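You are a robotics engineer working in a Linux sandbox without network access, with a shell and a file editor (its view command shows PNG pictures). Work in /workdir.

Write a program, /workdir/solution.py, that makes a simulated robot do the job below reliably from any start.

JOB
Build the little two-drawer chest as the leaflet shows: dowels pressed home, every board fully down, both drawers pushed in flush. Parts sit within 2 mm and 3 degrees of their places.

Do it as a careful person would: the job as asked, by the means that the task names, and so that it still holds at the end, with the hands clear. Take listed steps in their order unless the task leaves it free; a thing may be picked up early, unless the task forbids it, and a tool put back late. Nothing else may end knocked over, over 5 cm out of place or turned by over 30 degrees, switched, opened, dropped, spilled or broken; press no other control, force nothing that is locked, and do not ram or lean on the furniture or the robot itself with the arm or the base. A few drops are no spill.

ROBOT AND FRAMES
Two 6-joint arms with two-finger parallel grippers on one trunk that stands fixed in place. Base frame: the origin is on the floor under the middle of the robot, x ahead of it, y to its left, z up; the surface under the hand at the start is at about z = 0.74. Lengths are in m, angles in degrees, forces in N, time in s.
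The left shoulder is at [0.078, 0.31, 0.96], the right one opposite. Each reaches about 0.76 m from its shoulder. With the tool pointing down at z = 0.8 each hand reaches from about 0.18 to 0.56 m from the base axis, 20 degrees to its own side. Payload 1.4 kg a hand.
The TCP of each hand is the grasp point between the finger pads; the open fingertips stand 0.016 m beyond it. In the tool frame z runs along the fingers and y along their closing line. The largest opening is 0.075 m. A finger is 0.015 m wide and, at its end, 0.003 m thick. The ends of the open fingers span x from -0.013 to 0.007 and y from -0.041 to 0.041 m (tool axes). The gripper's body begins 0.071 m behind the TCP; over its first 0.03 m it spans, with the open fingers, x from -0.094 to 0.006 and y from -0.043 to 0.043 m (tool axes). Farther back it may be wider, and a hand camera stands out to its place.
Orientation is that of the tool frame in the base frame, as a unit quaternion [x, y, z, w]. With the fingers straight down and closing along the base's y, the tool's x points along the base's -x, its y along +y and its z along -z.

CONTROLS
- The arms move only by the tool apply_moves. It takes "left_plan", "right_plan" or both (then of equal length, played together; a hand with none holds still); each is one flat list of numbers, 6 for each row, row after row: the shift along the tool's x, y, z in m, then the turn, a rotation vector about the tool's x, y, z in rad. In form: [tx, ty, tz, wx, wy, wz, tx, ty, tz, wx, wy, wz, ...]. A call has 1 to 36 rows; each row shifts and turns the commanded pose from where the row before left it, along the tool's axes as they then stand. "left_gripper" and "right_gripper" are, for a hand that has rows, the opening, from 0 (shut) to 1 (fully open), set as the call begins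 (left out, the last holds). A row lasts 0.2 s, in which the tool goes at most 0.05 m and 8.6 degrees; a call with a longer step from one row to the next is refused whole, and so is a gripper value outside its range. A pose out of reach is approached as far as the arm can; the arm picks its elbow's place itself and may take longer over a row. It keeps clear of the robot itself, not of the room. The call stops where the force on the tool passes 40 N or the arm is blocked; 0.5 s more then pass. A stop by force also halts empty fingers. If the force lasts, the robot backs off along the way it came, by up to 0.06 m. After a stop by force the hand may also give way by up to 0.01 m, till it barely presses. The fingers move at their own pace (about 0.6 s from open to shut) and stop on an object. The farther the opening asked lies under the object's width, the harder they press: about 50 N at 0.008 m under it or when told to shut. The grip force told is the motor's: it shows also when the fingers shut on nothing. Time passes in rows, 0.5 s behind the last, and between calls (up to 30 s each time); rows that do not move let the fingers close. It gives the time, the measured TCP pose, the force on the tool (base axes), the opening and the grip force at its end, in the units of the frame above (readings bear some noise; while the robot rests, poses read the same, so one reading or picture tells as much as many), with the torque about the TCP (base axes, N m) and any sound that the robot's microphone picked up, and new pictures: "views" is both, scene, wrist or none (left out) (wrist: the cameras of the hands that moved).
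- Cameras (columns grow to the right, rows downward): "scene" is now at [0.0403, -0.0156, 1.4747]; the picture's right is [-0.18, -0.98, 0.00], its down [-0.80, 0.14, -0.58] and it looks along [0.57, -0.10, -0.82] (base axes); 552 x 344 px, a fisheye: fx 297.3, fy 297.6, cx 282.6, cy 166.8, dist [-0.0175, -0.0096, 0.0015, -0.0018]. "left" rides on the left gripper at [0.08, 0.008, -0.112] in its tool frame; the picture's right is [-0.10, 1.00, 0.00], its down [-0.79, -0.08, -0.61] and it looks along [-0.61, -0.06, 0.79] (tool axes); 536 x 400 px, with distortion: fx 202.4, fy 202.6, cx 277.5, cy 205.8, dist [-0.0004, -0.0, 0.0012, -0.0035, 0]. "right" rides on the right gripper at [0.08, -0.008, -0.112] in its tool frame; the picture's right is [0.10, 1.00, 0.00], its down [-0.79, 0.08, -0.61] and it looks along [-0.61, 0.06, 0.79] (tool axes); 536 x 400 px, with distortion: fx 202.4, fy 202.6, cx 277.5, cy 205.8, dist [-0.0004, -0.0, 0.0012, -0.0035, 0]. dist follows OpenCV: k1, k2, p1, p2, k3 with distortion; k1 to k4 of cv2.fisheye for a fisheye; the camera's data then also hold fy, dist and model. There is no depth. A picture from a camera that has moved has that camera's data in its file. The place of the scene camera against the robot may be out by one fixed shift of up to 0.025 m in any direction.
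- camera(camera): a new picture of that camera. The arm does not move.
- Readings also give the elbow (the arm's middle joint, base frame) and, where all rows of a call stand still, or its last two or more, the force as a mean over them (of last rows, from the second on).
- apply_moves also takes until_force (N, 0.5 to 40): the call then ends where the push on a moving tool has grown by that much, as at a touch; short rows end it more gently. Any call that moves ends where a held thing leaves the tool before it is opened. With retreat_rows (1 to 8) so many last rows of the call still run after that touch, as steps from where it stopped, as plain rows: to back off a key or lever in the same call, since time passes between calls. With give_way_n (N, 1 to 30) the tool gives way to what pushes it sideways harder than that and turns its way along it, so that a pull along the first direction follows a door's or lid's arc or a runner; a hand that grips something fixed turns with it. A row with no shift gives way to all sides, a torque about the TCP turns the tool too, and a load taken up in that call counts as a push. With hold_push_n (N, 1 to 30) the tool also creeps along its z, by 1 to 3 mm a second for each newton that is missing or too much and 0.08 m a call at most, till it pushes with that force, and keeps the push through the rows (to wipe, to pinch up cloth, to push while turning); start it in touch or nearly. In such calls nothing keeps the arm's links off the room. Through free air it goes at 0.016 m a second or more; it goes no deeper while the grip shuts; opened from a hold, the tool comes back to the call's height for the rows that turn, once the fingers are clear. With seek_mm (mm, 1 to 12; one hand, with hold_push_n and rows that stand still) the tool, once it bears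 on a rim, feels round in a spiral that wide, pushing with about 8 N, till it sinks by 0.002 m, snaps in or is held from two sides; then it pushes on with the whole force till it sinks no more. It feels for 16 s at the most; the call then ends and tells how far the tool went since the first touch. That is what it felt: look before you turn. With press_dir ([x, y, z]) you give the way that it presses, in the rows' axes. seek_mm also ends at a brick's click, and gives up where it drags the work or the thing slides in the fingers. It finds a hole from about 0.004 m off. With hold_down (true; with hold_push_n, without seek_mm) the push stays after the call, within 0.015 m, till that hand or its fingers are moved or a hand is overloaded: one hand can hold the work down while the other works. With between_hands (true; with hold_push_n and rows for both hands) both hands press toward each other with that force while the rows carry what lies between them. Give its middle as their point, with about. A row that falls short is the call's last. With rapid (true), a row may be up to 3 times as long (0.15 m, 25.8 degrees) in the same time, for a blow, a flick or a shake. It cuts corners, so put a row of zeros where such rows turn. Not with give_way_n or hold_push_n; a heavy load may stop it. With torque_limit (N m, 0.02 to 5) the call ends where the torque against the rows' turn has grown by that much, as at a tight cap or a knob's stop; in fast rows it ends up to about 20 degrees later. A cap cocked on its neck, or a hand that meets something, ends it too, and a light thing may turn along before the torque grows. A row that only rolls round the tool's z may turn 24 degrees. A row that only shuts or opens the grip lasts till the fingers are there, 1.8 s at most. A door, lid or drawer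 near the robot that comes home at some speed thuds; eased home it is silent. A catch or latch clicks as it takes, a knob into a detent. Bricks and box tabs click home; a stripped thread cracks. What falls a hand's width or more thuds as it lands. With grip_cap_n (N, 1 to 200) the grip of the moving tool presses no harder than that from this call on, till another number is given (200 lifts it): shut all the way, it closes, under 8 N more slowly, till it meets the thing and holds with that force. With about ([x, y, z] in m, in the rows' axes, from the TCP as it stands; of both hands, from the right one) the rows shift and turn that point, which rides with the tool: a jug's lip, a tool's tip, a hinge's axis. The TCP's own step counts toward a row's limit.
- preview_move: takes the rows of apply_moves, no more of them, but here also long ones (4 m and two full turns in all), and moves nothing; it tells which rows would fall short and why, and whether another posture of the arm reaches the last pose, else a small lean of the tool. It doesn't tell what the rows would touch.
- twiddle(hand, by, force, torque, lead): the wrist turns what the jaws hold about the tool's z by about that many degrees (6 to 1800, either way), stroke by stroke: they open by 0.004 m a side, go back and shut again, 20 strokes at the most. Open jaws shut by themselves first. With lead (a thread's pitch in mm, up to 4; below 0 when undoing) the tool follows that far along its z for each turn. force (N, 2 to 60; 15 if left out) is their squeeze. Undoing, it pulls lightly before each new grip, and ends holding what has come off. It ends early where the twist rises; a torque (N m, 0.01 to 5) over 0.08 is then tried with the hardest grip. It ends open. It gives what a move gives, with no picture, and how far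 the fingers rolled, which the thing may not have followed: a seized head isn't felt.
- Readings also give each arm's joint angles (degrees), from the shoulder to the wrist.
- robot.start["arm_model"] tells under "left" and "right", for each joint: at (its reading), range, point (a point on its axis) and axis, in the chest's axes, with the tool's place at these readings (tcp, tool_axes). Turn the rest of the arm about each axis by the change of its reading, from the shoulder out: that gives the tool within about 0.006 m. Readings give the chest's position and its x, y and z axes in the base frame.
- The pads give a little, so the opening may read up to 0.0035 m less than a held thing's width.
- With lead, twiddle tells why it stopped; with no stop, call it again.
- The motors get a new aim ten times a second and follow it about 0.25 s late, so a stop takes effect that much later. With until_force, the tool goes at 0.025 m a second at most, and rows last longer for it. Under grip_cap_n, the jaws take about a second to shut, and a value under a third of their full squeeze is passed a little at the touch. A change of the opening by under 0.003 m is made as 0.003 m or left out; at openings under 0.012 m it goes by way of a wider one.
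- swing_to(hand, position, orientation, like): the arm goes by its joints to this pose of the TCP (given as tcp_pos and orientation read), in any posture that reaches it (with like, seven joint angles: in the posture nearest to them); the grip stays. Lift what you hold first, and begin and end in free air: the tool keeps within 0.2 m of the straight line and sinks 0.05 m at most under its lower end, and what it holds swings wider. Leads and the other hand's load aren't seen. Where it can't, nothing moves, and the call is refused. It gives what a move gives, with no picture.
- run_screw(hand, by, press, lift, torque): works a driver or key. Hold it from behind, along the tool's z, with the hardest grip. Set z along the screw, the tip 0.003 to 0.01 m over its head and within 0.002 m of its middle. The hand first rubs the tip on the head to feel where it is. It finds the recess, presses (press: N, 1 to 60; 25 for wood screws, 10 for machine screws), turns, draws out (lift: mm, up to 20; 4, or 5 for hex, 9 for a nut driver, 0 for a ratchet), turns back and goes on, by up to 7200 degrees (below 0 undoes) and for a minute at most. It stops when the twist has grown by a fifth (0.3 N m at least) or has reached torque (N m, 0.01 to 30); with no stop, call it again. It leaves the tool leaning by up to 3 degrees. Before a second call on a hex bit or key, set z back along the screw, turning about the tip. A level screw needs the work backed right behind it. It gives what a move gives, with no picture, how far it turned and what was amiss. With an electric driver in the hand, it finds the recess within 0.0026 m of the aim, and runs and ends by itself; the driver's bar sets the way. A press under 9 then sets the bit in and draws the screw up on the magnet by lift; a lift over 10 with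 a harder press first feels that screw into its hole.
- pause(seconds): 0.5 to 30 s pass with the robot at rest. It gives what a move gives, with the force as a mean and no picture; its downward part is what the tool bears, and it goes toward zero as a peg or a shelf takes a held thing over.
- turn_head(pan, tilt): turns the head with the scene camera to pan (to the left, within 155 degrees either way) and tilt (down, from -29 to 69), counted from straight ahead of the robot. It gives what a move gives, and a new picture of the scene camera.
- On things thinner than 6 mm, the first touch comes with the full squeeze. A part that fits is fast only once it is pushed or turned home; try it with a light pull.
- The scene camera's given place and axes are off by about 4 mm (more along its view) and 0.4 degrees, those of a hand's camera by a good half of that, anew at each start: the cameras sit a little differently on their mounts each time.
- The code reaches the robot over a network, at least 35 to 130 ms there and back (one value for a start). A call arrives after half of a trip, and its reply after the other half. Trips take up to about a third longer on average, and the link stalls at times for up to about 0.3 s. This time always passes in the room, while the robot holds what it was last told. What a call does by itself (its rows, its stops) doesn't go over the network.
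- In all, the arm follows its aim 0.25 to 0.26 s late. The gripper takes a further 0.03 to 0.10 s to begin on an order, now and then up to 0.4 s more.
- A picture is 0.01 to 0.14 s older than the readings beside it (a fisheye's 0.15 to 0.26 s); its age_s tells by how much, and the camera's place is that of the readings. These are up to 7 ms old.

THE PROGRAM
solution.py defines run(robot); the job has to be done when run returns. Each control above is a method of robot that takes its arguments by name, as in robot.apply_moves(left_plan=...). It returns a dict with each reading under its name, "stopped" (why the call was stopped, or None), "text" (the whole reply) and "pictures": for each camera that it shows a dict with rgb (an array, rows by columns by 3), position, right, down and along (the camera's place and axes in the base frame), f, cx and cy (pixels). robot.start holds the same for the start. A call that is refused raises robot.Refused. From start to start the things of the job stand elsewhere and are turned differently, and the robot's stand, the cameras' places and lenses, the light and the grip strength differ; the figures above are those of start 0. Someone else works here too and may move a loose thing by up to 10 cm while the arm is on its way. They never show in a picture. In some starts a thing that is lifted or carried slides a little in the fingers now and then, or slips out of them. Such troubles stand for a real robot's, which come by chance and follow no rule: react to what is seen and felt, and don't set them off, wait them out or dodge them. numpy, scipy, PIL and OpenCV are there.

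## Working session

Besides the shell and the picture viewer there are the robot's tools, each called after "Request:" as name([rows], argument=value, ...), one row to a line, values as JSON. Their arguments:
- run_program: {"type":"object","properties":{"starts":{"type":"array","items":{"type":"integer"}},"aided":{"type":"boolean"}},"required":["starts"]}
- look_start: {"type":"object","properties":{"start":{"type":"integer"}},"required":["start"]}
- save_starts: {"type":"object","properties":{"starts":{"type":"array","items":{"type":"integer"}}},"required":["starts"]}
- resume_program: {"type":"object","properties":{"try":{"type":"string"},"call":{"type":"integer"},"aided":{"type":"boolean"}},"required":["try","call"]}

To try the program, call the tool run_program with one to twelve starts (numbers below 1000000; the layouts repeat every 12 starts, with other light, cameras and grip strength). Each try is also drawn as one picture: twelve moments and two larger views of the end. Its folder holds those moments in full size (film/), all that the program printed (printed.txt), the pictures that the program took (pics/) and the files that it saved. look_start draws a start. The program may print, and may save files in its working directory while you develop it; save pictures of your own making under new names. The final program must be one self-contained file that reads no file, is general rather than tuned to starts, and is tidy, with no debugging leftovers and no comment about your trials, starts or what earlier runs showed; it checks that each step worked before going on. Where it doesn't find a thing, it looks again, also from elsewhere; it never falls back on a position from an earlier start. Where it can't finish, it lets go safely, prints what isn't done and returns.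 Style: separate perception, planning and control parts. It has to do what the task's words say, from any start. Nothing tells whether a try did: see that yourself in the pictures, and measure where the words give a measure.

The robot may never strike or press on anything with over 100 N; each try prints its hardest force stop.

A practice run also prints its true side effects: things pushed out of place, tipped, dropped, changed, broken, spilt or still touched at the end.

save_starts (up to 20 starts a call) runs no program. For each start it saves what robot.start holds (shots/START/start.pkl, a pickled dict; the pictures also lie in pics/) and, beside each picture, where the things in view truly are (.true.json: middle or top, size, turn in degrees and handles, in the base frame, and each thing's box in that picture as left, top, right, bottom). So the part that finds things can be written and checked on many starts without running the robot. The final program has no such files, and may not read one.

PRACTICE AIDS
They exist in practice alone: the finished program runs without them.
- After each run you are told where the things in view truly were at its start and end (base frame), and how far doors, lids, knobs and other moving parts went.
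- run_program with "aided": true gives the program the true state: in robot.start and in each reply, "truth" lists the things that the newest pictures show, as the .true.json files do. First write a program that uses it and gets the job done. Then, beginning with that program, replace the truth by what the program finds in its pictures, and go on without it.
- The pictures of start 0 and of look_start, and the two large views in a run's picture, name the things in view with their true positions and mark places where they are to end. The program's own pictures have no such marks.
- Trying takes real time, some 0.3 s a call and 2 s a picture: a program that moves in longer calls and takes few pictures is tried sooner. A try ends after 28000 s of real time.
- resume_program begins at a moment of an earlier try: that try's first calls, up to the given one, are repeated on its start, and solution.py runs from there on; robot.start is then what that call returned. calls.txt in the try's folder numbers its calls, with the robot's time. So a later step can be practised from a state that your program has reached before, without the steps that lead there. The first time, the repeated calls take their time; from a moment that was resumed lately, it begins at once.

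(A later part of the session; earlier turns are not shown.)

Request:
run_program(starts=[150,151,152,153,154,155,156,157,158,159,160,161])

```text
start 150: the program ran to its end; ended at 2350 s after 1205 calls; force stops 4, the hardest at 43 N; side effects: none; picture: runs/041_start150/film.png
truly, at the start (base frame, m): chest plinth middle [0.588, -0.048, 0.757], turned -92.0 degrees; chest side middle [0.512, 0.234, 0.791], turned -92.0 degrees; chest partition middle [0.503, 0.14, 0.791], turned -92.0 degrees; chest side middle [0.511, 0.187, 0.791], turned -92.0 degrees; hardboard back middle [0.514, 0.277, 0.786], turned -2.0 degrees; chest top middle [0.403, -0.041, 0.794], turned -92.0 degrees; trinket drawer middle [0.401, -0.335, 0.785], turned -156.0 degrees; trinket drawer middle [0.58, -0.328, 0.785], turned -92.0 degrees; fluted dowel middle [0.42, -0.194, 0.753], turned 112.0 degrees; fluted dowel middle [0.537, -0.196, 0.753], turned 50.0 degrees; fluted dowel middle [0.682, -0.267, 0.75], turned -33.0 degrees; purple t-shirt middle [0.529, 0.457, 0.773], its own corners (two of the hem, then the upper outer ends) [[0.551, 0.401, 0.741], [0.504, 0.451, 0.741], [0.54, 0.563, 0.744], [0.565, 0.485, 0.741]], the middle of its top edge [0.559, 0.47, 0.802], 18% lying open; blue work board middle [0.503, -0.045, 0.757], turned -92.0 degrees; folded teal t-shirt middle [0.51, -0.583, 0.771], turned -89.0 degrees; folded teal t-shirt middle [0.518, -0.578, 0.75], turned -91.0 degrees
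truly, at the end (base frame, m): chest plinth middle [0.437, -0.045, 0.757], turned -92.0 degrees; chest side middle [0.442, 0.082, 0.808], turned -92.0 degrees; chest partition middle [0.431, -0.045, 0.808], turned -92.0 degrees; chest side middle [0.433, -0.173, 0.808], turned -92.0 degrees; chest top middle [0.438, -0.045, 0.861], turned -92.0 degrees; trinket drawer middle [0.421, 0.02, 0.802], turned -93.0 degrees; trinket drawer middle [0.418, -0.108, 0.802], turned -92.0 degrees; folded teal t-shirt middle [0.51, -0.583, 0.771], turned -89.0 degrees; purple t-shirt middle [0.529, 0.457, 0.773], its own corners (two of the hem, then the upper outer ends) [[0.551, 0.401, 0.741], [0.504, 0.451, 0.741], [0.54, 0.563, 0.744], [0.565, 0.485, 0.741]], the middle of its top edge [0.559, 0.47, 0.802], 18% lying open; folded teal t-shirt middle [0.518, -0.578, 0.75], turned -91.0 degrees
Trying again: the right fingers have missed their hold
Trying again: the top is not fully down
Trying again: the top is not fully down
Trying again: stopped in row 9 (right hand): the force on the tool passed its limit at 42 N (the readings are from after the stop)
Trying again: stopped in row 7 (right hand): the force on the tool passed its limit at 42 N (the readings are from after the stop)
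Trying again: stopped in row 7 (right hand): the force on the tool passed its limit at 41 N (the readings are from after the stop)
Stopped: stopped in row 7 (right hand): the force on the tool passed its limit at 43 N (the readings are from after the stop); the commanded pose is now the measured one.  Not done: putting the work board back

start 151: the program ran to its end; ended at 2081 s after 1024 calls; force stops 4, the hardest at 46 N; side effects: none; picture: runs/041_start151/film.png
truly, at the start (base frame, m): chest plinth middle [0.571, 0.168, 0.757], turned -89.0 degrees; chest side middle [0.483, 0.446, 0.791], turned -89.0 degrees; chest partition middle [0.477, 0.352, 0.791], turned -89.0 degrees; chest side middle [0.483, 0.399, 0.791], turned -89.0 degrees; hardboard back middle [0.482, 0.489, 0.786], turned 1.0 degrees; chest top middle [0.386, 0.166, 0.794], turned -89.0 degrees; trinket drawer middle [0.404, -0.114, 0.785], turned -89.0 degrees; trinket drawer middle [0.607, -0.119, 0.785], turned -146.0 degrees; fluted dowel middle [0.395, -0.045, 0.753], turned 62.0 degrees; fluted dowel middle [0.659, -0.006, 0.753], turned -97.0 degrees; fluted dowel middle [0.436, 0.008, 0.753], turned -91.0 degrees; fluted dowel middle [0.678, 0.116, 0.744], turned 14.0 degrees; fluted dowel middle [0.416, -0.034, 0.753], turned 76.0 degrees; blue work board middle [0.486, 0.167, 0.757], turned -89.0 degrees; folded teal t-shirt middle [0.51, -0.383, 0.771], turned -89.0 degrees; folded teal t-shirt middle [0.518, -0.378, 0.75], turned -91.0 degrees
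truly, at the end (base frame, m): chest plinth middle [0.565, 0.171, 0.757], turned -89.0 degrees; chest side middle [0.556, 0.329, 0.779], turned -91.0 degrees; chest partition middle [0.558, 0.171, 0.808], turned -89.0 degrees; chest side middle [0.568, 0.043, 0.808], turned -89.0 degrees; hardboard back middle [0.474, 0.49, 0.786], turned 1.0 degrees; chest top middle [0.352, 0.195, 0.794], turned -89.0 degrees; trinket drawer middle [0.379, -0.156, 0.785], turned -89.0 degrees; trinket drawer middle [0.604, -0.117, 0.785], turned -145.0 degrees; folded teal t-shirt middle [0.51, -0.383, 0.771], turned -89.0 degrees; purple t-shirt middle [0.529, 0.657, 0.773], its own corners (two of the hem, then the upper outer ends) [[0.551, 0.601, 0.741], [0.504, 0.651, 0.741], [0.54, 0.763, 0.744], [0.565, 0.685, 0.741]], the middle of its top edge [0.559, 0.67, 0.802], 18% lying open; folded teal t-shirt middle [0.518, -0.378, 0.75], turned -91.0 degrees
Trying again: no loose dowel can be taken
Trying again: no loose dowel can be taken
Trying again: no loose dowel can be taken
Trying again: no loose dowel can be taken
Trying again: no loose dowel can be taken
Trying again: no loose dowel can be taken
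Trying again: stopped in row 7 (right hand): the held thing left the tool
Trying again: the left hand finds no free way
Trying again: stopped in row 8 (left hand): the held thing left the tool
Trying again: the left side is nowhere to be seen
Trying again: the left side is nowhere to be seen
Trying again: stopped in row 3 (left hand): the force on the tool passed its limit at 41 N (the readings are from after the stop)
Trying again: stopped in row 3 (left hand): the force on the tool passed its limit at 46 N (the readings are from after the stop)
Trying again: stopped in row 3 (left hand): the force on the tool passed its limit at 42 N (the readings are from after the stop)
Stopped: stopped in row 3 (left hand): the force on the tool passed its limit at 41 N (the readings are from after the stop); the commanded pose is now the measured one.  Not done: the partition and the sides, the back, the top, the drawers

start 152: the program ran to its end; ended at 1928 s after 952 calls; force stops 0; side effects: none; picture: runs/041_start152/film.png
truly, at the start (base frame, m): chest plinth middle [0.6, -0.012, 0.757], turned -91.0 degrees; chest side middle [0.521, 0.269, 0.791], turned -91.0 degrees; chest partition middle [0.512, 0.175, 0.791], turned -91.0 degrees; chest side middle [0.52, 0.222, 0.791], turned -91.0 degrees; hardboard back middle [0.522, 0.312, 0.786], turned -1.0 degrees; chest top middle [0.415, -0.008, 0.794], turned -91.0 degrees; trinket drawer middle [0.425, -0.288, 0.785], turned -91.0 degrees; trinket drawer middle [0.568, -0.29, 0.785], turned 178.0 degrees; fluted dowel middle [0.429, -0.216, 0.753], turned 95.0 degrees; fluted dowel middle [0.628, -0.167, 0.753], turned 60.0 degrees; fluted dowel middle [0.597, -0.163, 0.753], turned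 101.0 degrees; fluted dowel middle [0.651, -0.228, 0.753], turned 146.0 degrees; blue work board middle [0.515, -0.01, 0.757], turned -91.0 degrees
truly, at the end (base frame, m): chest plinth middle [0.436, -0.008, 0.757], turned -91.0 degrees; chest side middle [0.438, 0.12, 0.808], turned -90.0 degrees; chest partition middle [0.43, -0.008, 0.808], turned -91.0 degrees; chest side middle [0.435, -0.136, 0.808], turned -91.0 degrees; chest top middle [0.436, -0.008, 0.861], turned -91.0 degrees; trinket drawer middle [0.418, 0.056, 0.802], turned -89.0 degrees; trinket drawer middle [0.418, -0.071, 0.802], turned -91.0 degrees; folded teal t-shirt middle [0.51, -0.533, 0.771], turned -89.0 degrees; purple t-shirt middle [0.529, 0.507, 0.773], its own corners (two of the hem, then the upper outer ends) [[0.551, 0.451, 0.741], [0.504, 0.501, 0.741], [0.54, 0.613, 0.744], [0.565, 0.535, 0.741]], the middle of its top edge [0.559, 0.52, 0.802], 18% lying open; folded teal t-shirt middle [0.518, -0.528, 0.75], turned -91.0 degrees
Trying again: the right hand finds no hold on the work board
Stopped: the hands find no hold on the work board.  Not done: putting the work board back

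start 153: the program ran to its end; ended at 1942 s after 957 calls; force stops 0; side effects: none; picture: runs/041_start153/film.png
truly, at the start (base frame, m): chest plinth middle [0.585, 0.1, 0.757], turned -90.0 degrees; chest side middle [0.5, 0.379, 0.791], turned -90.0 degrees; chest partition middle [0.493, 0.285, 0.791], turned -90.0 degrees; chest side middle [0.5, 0.332, 0.791], turned -90.0 degrees; hardboard back middle [0.5, 0.422, 0.786], turned 0.0 degrees; chest top middle [0.4, 0.1, 0.794], turned -90.0 degrees; trinket drawer middle [0.415, -0.18, 0.785], turned -90.0 degrees; trinket drawer middle [0.582, -0.2, 0.785], turned 78.0 degrees; fluted dowel middle [0.492, -0.018, 0.753], turned -57.0 degrees; fluted dowel middle [0.442, -0.048, 0.753], turned -50.0 degrees; fluted dowel middle [0.478, -0.049, 0.753], turned 87.0 degrees; fluted dowel middle [0.585, -0.056, 0.753], turned 99.0 degrees; folded teal t-shirt middle [0.51, -0.433, 0.771], turned -89.0 degrees; folded teal t-shirt middle [0.518, -0.428, 0.75], turned -91.0 degrees; purple t-shirt middle [0.529, 0.608, 0.773], its own corners (two of the hem, then the upper outer ends) [[0.551, 0.551, 0.741], [0.504, 0.601, 0.741], [0.539, 0.713, 0.744], [0.565, 0.636, 0.741]], the middle of its top edge [0.559, 0.62, 0.802], 18% lying open
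truly, at the end (base frame, m): chest plinth middle [0.582, 0.101, 0.757], turned -90.0 degrees; chest side middle [0.582, 0.229, 0.808], turned -90.0 degrees; chest partition middle [0.576, 0.101, 0.808], turned -90.0 degrees; chest side middle [0.583, -0.027, 0.808], turned -90.0 degrees; chest top middle [0.582, 0.101, 0.861], turned -90.0 degrees; trinket drawer middle [0.564, 0.164, 0.802], turned -89.0 degrees; trinket drawer middle [0.563, 0.037, 0.802], turned -91.0 degrees; folded teal t-shirt middle [0.51, -0.433, 0.771], turned -89.0 degrees; purple t-shirt middle [0.529, 0.608, 0.773], its own corners (two of the hem, then the upper outer ends) [[0.551, 0.551, 0.741], [0.504, 0.601, 0.741], [0.539, 0.713, 0.744], [0.565, 0.636, 0.741]], the middle of its top edge [0.559, 0.62, 0.802], 18% lying open; folded teal t-shirt middle [0.518, -0.428, 0.75], turned -91.0 degrees
Trying again: no loose dowel can be taken
Trying again: the top is not fully down

start 154: the program ran to its end; ended at 1789 s after 882 calls; force stops 0; side effects: none; picture: runs/041_start154/film.png
truly, at the start (base frame, m): chest plinth middle [0.585, -0.05, 0.757], turned -90.0 degrees; chest side middle [0.5, 0.229, 0.791], turned -90.0 degrees; chest partition middle [0.493, 0.135, 0.791], turned -90.0 degrees; chest side middle [0.5, 0.182, 0.791], turned -90.0 degrees; hardboard back middle [0.5, 0.272, 0.786], turned 0.0 degrees; chest top middle [0.4, -0.05, 0.794], turned -90.0 degrees; trinket drawer middle [0.397, -0.354, 0.785], turned -157.0 degrees; trinket drawer middle [0.687, -0.346, 0.785], turned -104.0 degrees; fluted dowel middle [0.416, -0.201, 0.753], turned -71.0 degrees; fluted dowel middle [0.44, -0.228, 0.767], turned -90.0 degrees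; fluted dowel middle [0.498, -0.277, 0.753], turned -57.0 degrees; fluted dowel middle [0.557, -0.292, 0.753], turned -79.0 degrees; fluted dowel middle [0.707, -0.133, 0.744], turned -21.0 degrees; purple t-shirt middle [0.529, 0.457, 0.773], its own corners (two of the hem, then the upper outer ends) [[0.551, 0.401, 0.741], [0.504, 0.451, 0.741], [0.54, 0.563, 0.744], [0.565, 0.485, 0.741]], the middle of its top edge [0.559, 0.47, 0.802], 18% lying open; blue work board middle [0.5, -0.05, 0.757], turned -90.0 degrees
truly, at the end (base frame, m): chest plinth middle [0.444, -0.048, 0.757], turned -90.0 degrees; chest side middle [0.444, 0.08, 0.808], turned -90.0 degrees; chest partition middle [0.438, -0.049, 0.808], turned -90.0 degrees; chest side middle [0.446, -0.176, 0.808], turned -90.0 degrees; chest top middle [0.445, -0.048, 0.861], turned -90.0 degrees; trinket drawer middle [0.427, 0.016, 0.802], turned -90.0 degrees; trinket drawer middle [0.428, -0.112, 0.802], turned -90.0 degrees; folded teal t-shirt middle [0.51, -0.583, 0.771], turned -89.0 degrees; purple t-shirt middle [0.529, 0.457, 0.773], its own corners (two of the hem, then the upper outer ends) [[0.551, 0.401, 0.741], [0.504, 0.451, 0.741], [0.54, 0.563, 0.744], [0.565, 0.485, 0.741]], the middle of its top edge [0.559, 0.47, 0.802], 18% lying open; folded teal t-shirt middle [0.518, -0.578, 0.75], turned -91.0 degrees
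Stopped: the hands find no hold on the work board.  Not done: putting the work board back

start 155: the program ran to its end; ended at 2231 s after 1083 calls; force stops 0; side effects: none; picture: runs/041_start155/film.png
truly, at the start (base frame, m): chest plinth middle [0.635, -0.05, 0.757], turned -90.0 degrees; chest side middle [0.55, 0.229, 0.791], turned -90.0 degrees; chest partition middle [0.543, 0.135, 0.791], turned -90.0 degrees; chest side middle [0.55, 0.182, 0.791], turned -90.0 degrees; hardboard back middle [0.55, 0.272, 0.786], turned 0.0 degrees; chest top middle [0.45, -0.05, 0.794], turned -90.0 degrees; trinket drawer middle [0.424, -0.352, 0.785], turned -138.0 degrees; trinket drawer middle [0.642, -0.362, 0.785], turned -101.0 degrees; fluted dowel middle [0.552, -0.256, 0.753], turned 55.0 degrees; fluted dowel middle [0.703, -0.229, 0.753], turned -54.0 degrees; fluted dowel middle [0.45, -0.205, 0.753], turned 82.0 degrees; fluted dowel middle [0.743, -0.127, 0.744], turned 2.0 degrees; fluted dowel middle [0.556, -0.204, 0.753], turned 70.0 degrees; purple t-shirt middle [0.579, 0.457, 0.773], its own corners (two of the hem, then the upper outer ends) [[0.601, 0.401, 0.741], [0.554, 0.451, 0.741], [0.59, 0.563, 0.744], [0.615, 0.485, 0.741]], the middle of its top edge [0.609, 0.47, 0.802], 18% lying open; blue work board middle [0.55, -0.05, 0.757], turned -90.0 degrees
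truly, at the end (base frame, m): chest plinth middle [0.629, -0.05, 0.757], turned -90.0 degrees; chest side middle [0.629, 0.078, 0.808], turned -90.0 degrees; chest partition middle [0.623, -0.05, 0.808], turned -90.0 degrees; chest side middle [0.629, -0.178, 0.808], turned -90.0 degrees; chest top middle [0.629, -0.05, 0.861], turned -90.0 degrees; trinket drawer middle [0.612, 0.014, 0.802], turned -89.0 degrees; trinket drawer middle [0.612, -0.114, 0.802], turned -91.0 degrees; folded teal t-shirt middle [0.56, -0.583, 0.771], turned -89.0 degrees; purple t-shirt middle [0.579, 0.457, 0.773], its own corners (two of the hem, then the upper outer ends) [[0.601, 0.401, 0.741], [0.554, 0.451, 0.741], [0.59, 0.563, 0.744], [0.615, 0.485, 0.741]], the middle of its top edge [0.609, 0.47, 0.802], 18% lying open; folded teal t-shirt middle [0.568, -0.578, 0.75], turned -91.0 degrees

start 156: the program ran to its end; ended at 2235 s after 1168 calls; force stops 3, the hardest at 45 N; side effects: none; picture: runs/041_start156/film.png
truly, at the start (base frame, m): chest plinth middle [0.62, 0.015, 0.757], turned -90.0 degrees; chest side middle [0.535, 0.294, 0.791], turned -90.0 degrees; chest partition middle [0.528, 0.2, 0.791], turned -90.0 degrees; chest side middle [0.535, 0.247, 0.791], turned -90.0 degrees; hardboard back middle [0.535, 0.337, 0.786], turned 0.0 degrees; chest top middle [0.435, 0.015, 0.794], turned -90.0 degrees; trinket drawer middle [0.451, -0.265, 0.785], turned -90.0 degrees; trinket drawer middle [0.623, -0.265, 0.785], turned -90.0 degrees; fluted dowel middle [0.46, -0.189, 0.753], turned 73.0 degrees; fluted dowel middle [0.534, -0.136, 0.753], turned 57.0 degrees; blue work board middle [0.535, 0.015, 0.757], turned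 -90.0 degrees; folded teal t-shirt middle [0.56, -0.483, 0.771], turned -89.0 degrees; folded teal t-shirt middle [0.569, -0.478, 0.75], turned -91.0 degrees
truly, at the end (base frame, m): chest plinth middle [0.613, 0.017, 0.757], turned -89.0 degrees; chest side middle [0.611, 0.145, 0.808], turned -89.0 degrees; chest partition middle [0.607, 0.017, 0.808], turned -89.0 degrees; chest side middle [0.615, -0.11, 0.808], turned -89.0 degrees; chest top middle [0.613, 0.018, 0.861], turned -89.0 degrees; trinket drawer middle [0.594, 0.082, 0.802], turned -89.0 degrees; trinket drawer middle [0.596, -0.046, 0.802], turned -89.0 degrees; folded teal t-shirt middle [0.56, -0.483, 0.771], turned -89.0 degrees; purple t-shirt middle [0.579, 0.558, 0.773], its own corners (two of the hem, then the upper outer ends) [[0.601, 0.501, 0.741], [0.554, 0.551, 0.741], [0.589, 0.663, 0.744], [0.615, 0.586, 0.741]], the middle of its top edge [0.609, 0.57, 0.802], 18% lying open; folded teal t-shirt middle [0.569, -0.478, 0.75], turned -91.0 degrees
Trying again: stopped in row 21 (right hand): the held thing left the tool
Trying again: stopped in row 4 (right hand): the force on the tool passed its limit at 45 N (the readings are from after the stop)
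Trying again: stopped in row 5 (right hand): the force on the tool passed its limit at 43 N (the readings are from after the stop)
Trying again: stopped in row 10 (right hand): the force on the tool passed its limit at 41 N (the readings are from after the stop)

start 157: the program ran to its end; ended at 2132 s after 1069 calls; force stops 1, the hardest at 40 N; side effects: none; picture: runs/041_start157/film.png
truly, at the start (base frame, m): chest plinth middle [0.585, 0.1, 0.757], turned -90.0 degrees; chest side middle [0.5, 0.379, 0.791], turned -90.0 degrees; chest partition middle [0.494, 0.285, 0.791], turned -90.0 degrees; chest side middle [0.5, 0.332, 0.791], turned -90.0 degrees; hardboard back middle [0.5, 0.422, 0.786], turned 0.0 degrees; chest top middle [0.4, 0.1, 0.794], turned -90.0 degrees; trinket drawer middle [0.415, -0.18, 0.785], turned -90.0 degrees; trinket drawer middle [0.56, -0.184, 0.785], turned 174.0 degrees; fluted dowel middle [0.445, -0.107, 0.753], turned 38.0 degrees; fluted dowel middle [0.377, -0.053, 0.753], turned 71.0 degrees; fluted dowel middle [0.385, -0.107, 0.753], turned -83.0 degrees; blue work board middle [0.5, 0.1, 0.757], turned -90.0 degrees; folded teal t-shirt middle [0.51, -0.433, 0.771], turned -89.0 degrees; folded teal t-shirt middle [0.518, -0.428, 0.75], turned -91.0 degrees
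truly, at the end (base frame, m): chest plinth middle [0.575, 0.101, 0.757], turned -90.0 degrees; chest side middle [0.574, 0.229, 0.808], turned -90.0 degrees; chest partition middle [0.568, 0.101, 0.808], turned -89.0 degrees; chest side middle [0.575, -0.027, 0.808], turned -89.0 degrees; chest top middle [0.574, 0.101, 0.861], turned -90.0 degrees; trinket drawer middle [0.557, 0.164, 0.802], turned -89.0 degrees; trinket drawer middle [0.555, 0.037, 0.802], turned -88.0 degrees; folded teal t-shirt middle [0.51, -0.433, 0.771], turned -89.0 degrees; purple t-shirt middle [0.529, 0.607, 0.773], its own corners (two of the hem, then the upper outer ends) [[0.551, 0.551, 0.741], [0.504, 0.601, 0.741], [0.54, 0.713, 0.744], [0.565, 0.635, 0.741]], the middle of its top edge [0.559, 0.62, 0.802], 18% lying open; folded teal t-shirt middle [0.518, -0.428, 0.75], turned -91.0 degrees
Trying again: stopped in row 4 (right hand): the force on the tool passed its limit at 40 N (the readings are from after the stop)

start 158: the program ran to its end; ended at 2840 s after 1360 calls; force stops 0; side effects: none; picture: runs/041_start158/film.png
truly, at the start (base frame, m): chest plinth middle [0.585, 0.2, 0.757], turned -90.0 degrees; chest side middle [0.5, 0.479, 0.791], turned -90.0 degrees; chest partition middle [0.493, 0.385, 0.791], turned -90.0 degrees; chest side middle [0.5, 0.432, 0.791], turned -90.0 degrees; hardboard back middle [0.5, 0.522, 0.786], turned 0.0 degrees; chest top middle [0.4, 0.2, 0.794], turned -90.0 degrees; trinket drawer middle [0.394, -0.1, 0.785], turned -7.0 degrees; trinket drawer middle [0.587, -0.08, 0.785], turned -90.0 degrees; fluted dowel middle [0.48, 0.022, 0.767], turned -76.0 degrees; fluted dowel middle [0.437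, -0.002, 0.753], turned 68.0 degrees; fluted dowel middle [0.58, 0.053, 0.753], turned 52.0 degrees; blue work board middle [0.5, 0.2, 0.757], turned -90.0 degrees; folded teal t-shirt middle [0.51, -0.333, 0.771], turned -89.0 degrees; folded teal t-shirt middle [0.518, -0.328, 0.75], turned -91.0 degrees
truly, at the end (base frame, m): chest plinth middle [0.584, 0.202, 0.757], turned -90.0 degrees; chest side middle [0.583, 0.33, 0.808], turned -90.0 degrees; chest partition middle [0.578, 0.202, 0.808], turned -90.0 degrees; chest side middle [0.585, 0.074, 0.808], turned -89.0 degrees; chest top middle [0.584, 0.202, 0.861], turned -90.0 degrees; trinket drawer middle [0.567, 0.138, 0.802], turned -90.0 degrees; trinket drawer middle [0.566, 0.265, 0.802], turned -90.0 degrees; purple t-shirt middle [0.529, 0.707, 0.773], its own corners (two of the hem, then the upper outer ends) [[0.551, 0.651, 0.741], [0.504, 0.701, 0.741], [0.54, 0.813, 0.744], [0.565, 0.735, 0.741]], the middle of its top edge [0.559, 0.72, 0.802], 18% lying open; folded teal t-shirt middle [0.51, -0.333, 0.771], turned -89.0 degrees; folded teal t-shirt middle [0.518, -0.328, 0.75], turned -91.0 degrees; blue work board middle [0.497, 0.2, 0.757], turned -90.0 degrees
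Trying again: the right hand finds no free way
Trying again: the right fingers have missed their hold
Trying again: the left fingers have missed their hold
Trying again: the right fingers have missed their hold
Trying again: the right fingers have missed their hold
Trying again: the left fingers have missed their hold
Trying again: no loose dowel can be taken
Trying again: the right fingers have missed their hold
Trying again: no loose dowel can be taken

start 159: the program ran to its end; ended at 1775 s after 874 calls; force stops 0; side effects: none; picture: runs/041_start159/film.png
truly, at the start (base frame, m): chest plinth middle [0.6, 0.041, 0.757], turned -90.0 degrees; chest side middle [0.516, 0.32, 0.791], turned -90.0 degrees; chest partition middle [0.509, 0.226, 0.791], turned -90.0 degrees; chest side middle [0.516, 0.273, 0.791], turned -90.0 degrees; hardboard back middle [0.516, 0.363, 0.786], turned 0.0 degrees; chest top middle [0.415, 0.041, 0.794], turned -90.0 degrees; trinket drawer middle [0.447, -0.275, 0.785], turned -91.0 degrees; trinket drawer middle [0.601, -0.239, 0.785], turned -90.0 degrees; fluted dowel middle [0.508, -0.168, 0.753], turned -148.0 degrees; fluted dowel middle [0.691, -0.105, 0.753], turned 167.0 degrees; fluted dowel middle [0.457, -0.179, 0.753], turned -43.0 degrees; fluted dowel middle [0.396, -0.113, 0.753], turned 98.0 degrees; blue work board middle [0.515, 0.041, 0.757], turned -90.0 degrees
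truly, at the end (base frame, m): chest plinth middle [0.443, 0.041, 0.757], turned -90.0 degrees; chest side middle [0.444, 0.169, 0.808], turned -90.0 degrees; chest partition middle [0.437, 0.041, 0.808], turned -89.0 degrees; chest side middle [0.443, -0.087, 0.808], turned -90.0 degrees; chest top middle [0.443, 0.041, 0.861], turned -90.0 degrees; trinket drawer middle [0.424, -0.023, 0.802], turned -89.0 degrees; trinket drawer middle [0.426, 0.104, 0.802], turned -90.0 degrees; folded teal t-shirt middle [0.51, -0.483, 0.771], turned -89.0 degrees; purple t-shirt middle [0.529, 0.558, 0.773], its own corners (two of the hem, then the upper outer ends) [[0.551, 0.501, 0.741], [0.504, 0.551, 0.741], [0.539, 0.663, 0.744], [0.565, 0.586, 0.741]], the middle of its top edge [0.559, 0.57, 0.802], 18% lying open; folded teal t-shirt middle [0.519, -0.478, 0.75], turned -91.0 degrees
Stopped: the hands find no hold on the work board.  Not done: putting the work board back

start 160: the program ran to its end; ended at 1442 s after 540 calls; force stops 1, the hardest at 47 N; side effects: dc dowel3 is still touched; picture: runs/041_start160/film.png
truly, at the start (base frame, m): chest plinth middle [0.584, 0.198, 0.757], turned -89.0 degrees; chest side middle [0.493, 0.475, 0.791], turned -89.0 degrees; chest partition middle [0.488, 0.381, 0.791], turned -89.0 degrees; chest side middle [0.494, 0.428, 0.791], turned -89.0 degrees; hardboard back middle [0.492, 0.518, 0.786], turned 1.0 degrees; chest top middle [0.399, 0.194, 0.794], turned -89.0 degrees; trinket drawer middle [0.377, -0.116, 0.785], turned -76.0 degrees; trinket drawer middle [0.542, -0.086, 0.785], turned 17.0 degrees; fluted dowel middle [0.437, -0.013, 0.753], turned 87.0 degrees; fluted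 dowel middle [0.398, -0.015, 0.753], turned -171.0 degrees; fluted dowel middle [0.474, 0.041, 0.753], turned 84.0 degrees; fluted dowel middle [0.702, 0.057, 0.744], turned -166.0 degrees; blue work board middle [0.499, 0.196, 0.757], turned -89.0 degrees; folded teal t-shirt middle [0.51, -0.333, 0.771], turned -89.0 degrees; folded teal t-shirt middle [0.518, -0.328, 0.75], turned -91.0 degrees
truly, at the end (base frame, m): chest plinth middle [0.496, 0.196, 0.757], turned -89.0 degrees; chest side middle [0.405, 0.474, 0.791], turned -89.0 degrees; chest partition middle [0.4, 0.38, 0.791], turned -89.0 degrees; chest side middle [0.406, 0.427, 0.791], turned -89.0 degrees; hardboard back middle [0.405, 0.517, 0.786], turned 2.0 degrees; chest top middle [0.311, 0.17, 0.794], turned -126.0 degrees; trinket drawer middle [0.288, -0.117, 0.785], turned -76.0 degrees; trinket drawer middle [0.459, -0.108, 0.785], turned 17.0 degrees; fluted dowel middle [0.404, 0.125, 0.753], turned 21.0 degrees; fluted dowel middle [0.348, -0.013, 0.753], turned 86.0 degrees; fluted dowel middle [0.309, -0.016, 0.753], turned -171.0 degrees; fluted dowel middle [0.282, -0.53, 0.955], turned -30.0 degrees; fluted dowel middle [0.702, 0.057, 0.744], turned -166.0 degrees; fluted dowel middle [0.647, -0.049, 0.751], turned -12.0 degrees; purple t-shirt middle [0.529, 0.708, 0.773], its own corners (two of the hem, then the upper outer ends) [[0.551, 0.651, 0.741], [0.504, 0.701, 0.741], [0.539, 0.813, 0.744], [0.565, 0.736, 0.741]], the middle of its top edge [0.559, 0.72, 0.802], 18% lying open; folded teal t-shirt middle [0.51, -0.333, 0.771], turned -89.0 degrees
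Trying again: right hand out of reach, approached as far as the arm can
Trying again: the left fingers have missed their hold
Trying again: the left fingers have missed their hold
Trying again: the left fingers have missed their hold
Trying again: the left fingers have missed their hold
Trying again: the left fingers have missed their hold
Trying again: no loose dowel can be taken
Trying again: stopped in row 22 (left hand): the force on the tool passed its limit at 47 N (the readings are from after the stop)
Trying again: no loose dowel can be taken
Trying again: no loose dowel can be taken
Trying again: no loose dowel can be taken
Trying again: no loose dowel can be taken
Trying again: no loose dowel can be taken
Trying again: no loose dowel can be taken
Trying again: there is no room to lay the dowel down
Trying again: there is no room to lay the dowel down
Trying again: there is no room to lay the dowel down
Trying again: there is no room to lay the dowel down
Trying again: there is no room to lay the dowel down
Trying again: there is no room to lay the dowel down
Trying again: there is no room to lay the dowel down
Trying again: there is no room to lay the dowel down
Trying again: there is no room to lay the dowel down
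Trying again: there is no room to lay the dowel down
Trying again: there is no room to lay the dowel down
Trying again: there is no room to lay the dowel down
Trying again: there is no room to lay the dowel down
Stopped: there is no room to lay the dowel down.  Not done: the dowels, the partition and the sides, the back, the top, the drawers

start 161: the program ran to its end; ended at 1993 s after 965 calls; force stops 0; side effects: none; picture: runs/041_start161/film.png
truly, at the start (base frame, m): chest plinth middle [0.597, 0.155, 0.757], turned -91.0 degrees; chest side middle [0.518, 0.436, 0.791], turned -91.0 degrees; chest partition middle [0.51, 0.342, 0.791], turned -91.0 degrees; chest side middle [0.517, 0.389, 0.791], turned -91.0 degrees; hardboard back middle [0.519, 0.479, 0.786], turned -1.0 degrees; chest top middle [0.412, 0.159, 0.794], turned -91.0 degrees; trinket drawer middle [0.421, -0.121, 0.785], turned -91.0 degrees; trinket drawer middle [0.613, -0.173, 0.785], turned -96.0 degrees; fluted dowel middle [0.408, -0.019, 0.767], turned -91.0 degrees; fluted dowel middle [0.487, -0.048, 0.753], turned 76.0 degrees; fluted dowel middle [0.585, -0.045, 0.753], turned 76.0 degrees; fluted dowel middle [0.497, 0.025, 0.753], turned 10.0 degrees; fluted dowel middle [0.688, 0.011, 0.753], turned 151.0 degrees; blue work board middle [0.512, 0.157, 0.757], turned -91.0 degrees; folded teal t-shirt middle [0.51, -0.383, 0.771], turned -89.0 degrees; folded teal t-shirt middle [0.518, -0.378, 0.75], turned -91.0 degrees
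truly, at the end (base frame, m): chest plinth middle [0.59, 0.155, 0.757], turned -92.0 degrees; chest side middle [0.594, 0.283, 0.808], turned -92.0 degrees; chest partition middle [0.583, 0.156, 0.808], turned -91.0 degrees; chest side middle [0.586, 0.028, 0.808], turned -91.0 degrees; chest top middle [0.589, 0.155, 0.861], turned -92.0 degrees; trinket drawer middle [0.574, 0.22, 0.802], turned -92.0 degrees; trinket drawer middle [0.568, 0.092, 0.802], turned -90.0 degrees; folded teal t-shirt middle [0.51, -0.383, 0.771], turned -89.0 degrees; purple t-shirt middle [0.529, 0.657, 0.773], its own corners (two of the hem, then the upper outer ends) [[0.551, 0.601, 0.741], [0.504, 0.651, 0.741], [0.54, 0.763, 0.744], [0.565, 0.685, 0.741]], the middle of its top edge [0.559, 0.67, 0.802], 18% lying open; folded teal t-shirt middle [0.518, -0.378, 0.75], turned -91.0 degrees
Trying again: the left fingers have missed their hold
```

```bash
cd /workdir; ls; wc -l src/*.py; for s in 150 151 152 154 159 160; do echo == $s; tail -n 25 runs/041_start$s/printed.txt; done
```

```text
__pycache__
dev
pics
runs
shots
solution.py
src
start0
tmp
   118 src/a_geometry.py
   177 src/b_kit.py
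   150 src/c_arm.py
   391 src/d_vision.py
    97 src/e_calibration.py
   230 src/f_search.py
   173 src/g_grips.py
   441 src/h_planner.py
   235 src/i_control.py
   205 src/j_survey.py
   184 src/k_board.py
   292 src/l_dowels.py
   197 src/m_carcass.py
   147 src/n_drawers.py
   125 src/z_job.py
    20 src/zz_run.py
  3182 total
== 150
Trying again: the right fingers have missed their hold
Trying again: the top is not fully down
Trying again: the top is not fully down
Trying again: stopped in row 9 (right hand): the force on the tool passed its limit at 42 N (the readings are from after the stop)
Trying again: stopped in row 7 (right hand): the force on the tool passed its limit at 42 N (the readings are from after the stop)
Trying again: stopped in row 7 (right hand): the force on the tool passed its limit at 41 N (the readings are from after the stop)
Stopped: stopped in row 7 (right hand): the force on the tool passed its limit at 43 N (the readings are from after the stop); the commanded pose is now the measured one.  Not done: putting the work board back
== 151
Trying again: no loose dowel can be taken
Trying again: no loose dowel can be taken
Trying again: no loose dowel can be taken
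Trying again: no loose dowel can be taken
Trying again: no loose dowel can be taken
Trying again: no loose dowel can be taken
Trying again: stopped in row 7 (right hand): the held thing left the tool
Trying again: the left hand finds no free way
Trying again: stopped in row 8 (left hand): the held thing left the tool
Trying again: the left side is nowhere to be seen
Trying again: the left side is nowhere to be seen
Trying again: stopped in row 3 (left hand): the force on the tool passed its limit at 41 N (the readings are from after the stop)
Trying again: stopped in row 3 (left hand): the force on the tool passed its limit at 46 N (the readings are from after the stop)
Trying again: stopped in row 3 (left hand): the force on the tool passed its limit at 42 N (the readings are from after the stop)
Stopped: stopped in row 3 (left hand): the force on the tool passed its limit at 41 N (the readings are from after the stop); the commanded pose is now the measured one.  Not done: the partition and the sides, the back, the top, the drawers
== 152
Trying again: the right hand finds no hold on the work board
Stopped: the hands find no hold on the work board.  Not done: putting the work board back
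== 154
Stopped: the hands find no hold on the work board.  Not done: putting the work board back
== 159
Stopped: the hands find no hold on the work board.  Not done: putting the work board back
== 160
Trying again: the left fingers have missed their hold
Trying again: the left fingers have missed their hold
Trying again: the left fingers have missed their hold
Trying again: no loose dowel can be taken
Trying again: stopped in row 22 (left hand): the force on the tool passed its limit at 47 N (the readings are from after the stop)
Trying again: no loose dowel can be taken
Trying again: no loose dowel can be taken
Trying again: no loose dowel can be taken
Trying again: no loose dowel can be taken
Trying again: no loose dowel can be taken
Trying again: no loose dowel can be taken
Trying again: there is no room to lay the dowel down
Trying again: there is no room to lay the dowel down
Trying again: there is no room to lay the dowel down
Trying again: there is no room to lay the dowel down
Trying again: there is no room to lay the dowel down
Trying again: there is no room to lay the dowel down
Trying again: there is no room to lay the dowel down
Trying again: there is no room to lay the dowel down
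Trying again: there is no room to lay the dowel down
Trying again: there is no room to lay the dowel down
Trying again: there is no room to lay the dowel down
Trying again: there is no room to lay the dowel down
Trying again: there is no room to lay the dowel down
Stopped: there is no room to lay the dowel down.  Not done: the dowels, the partition and the sides, the back, the top, the drawers
```

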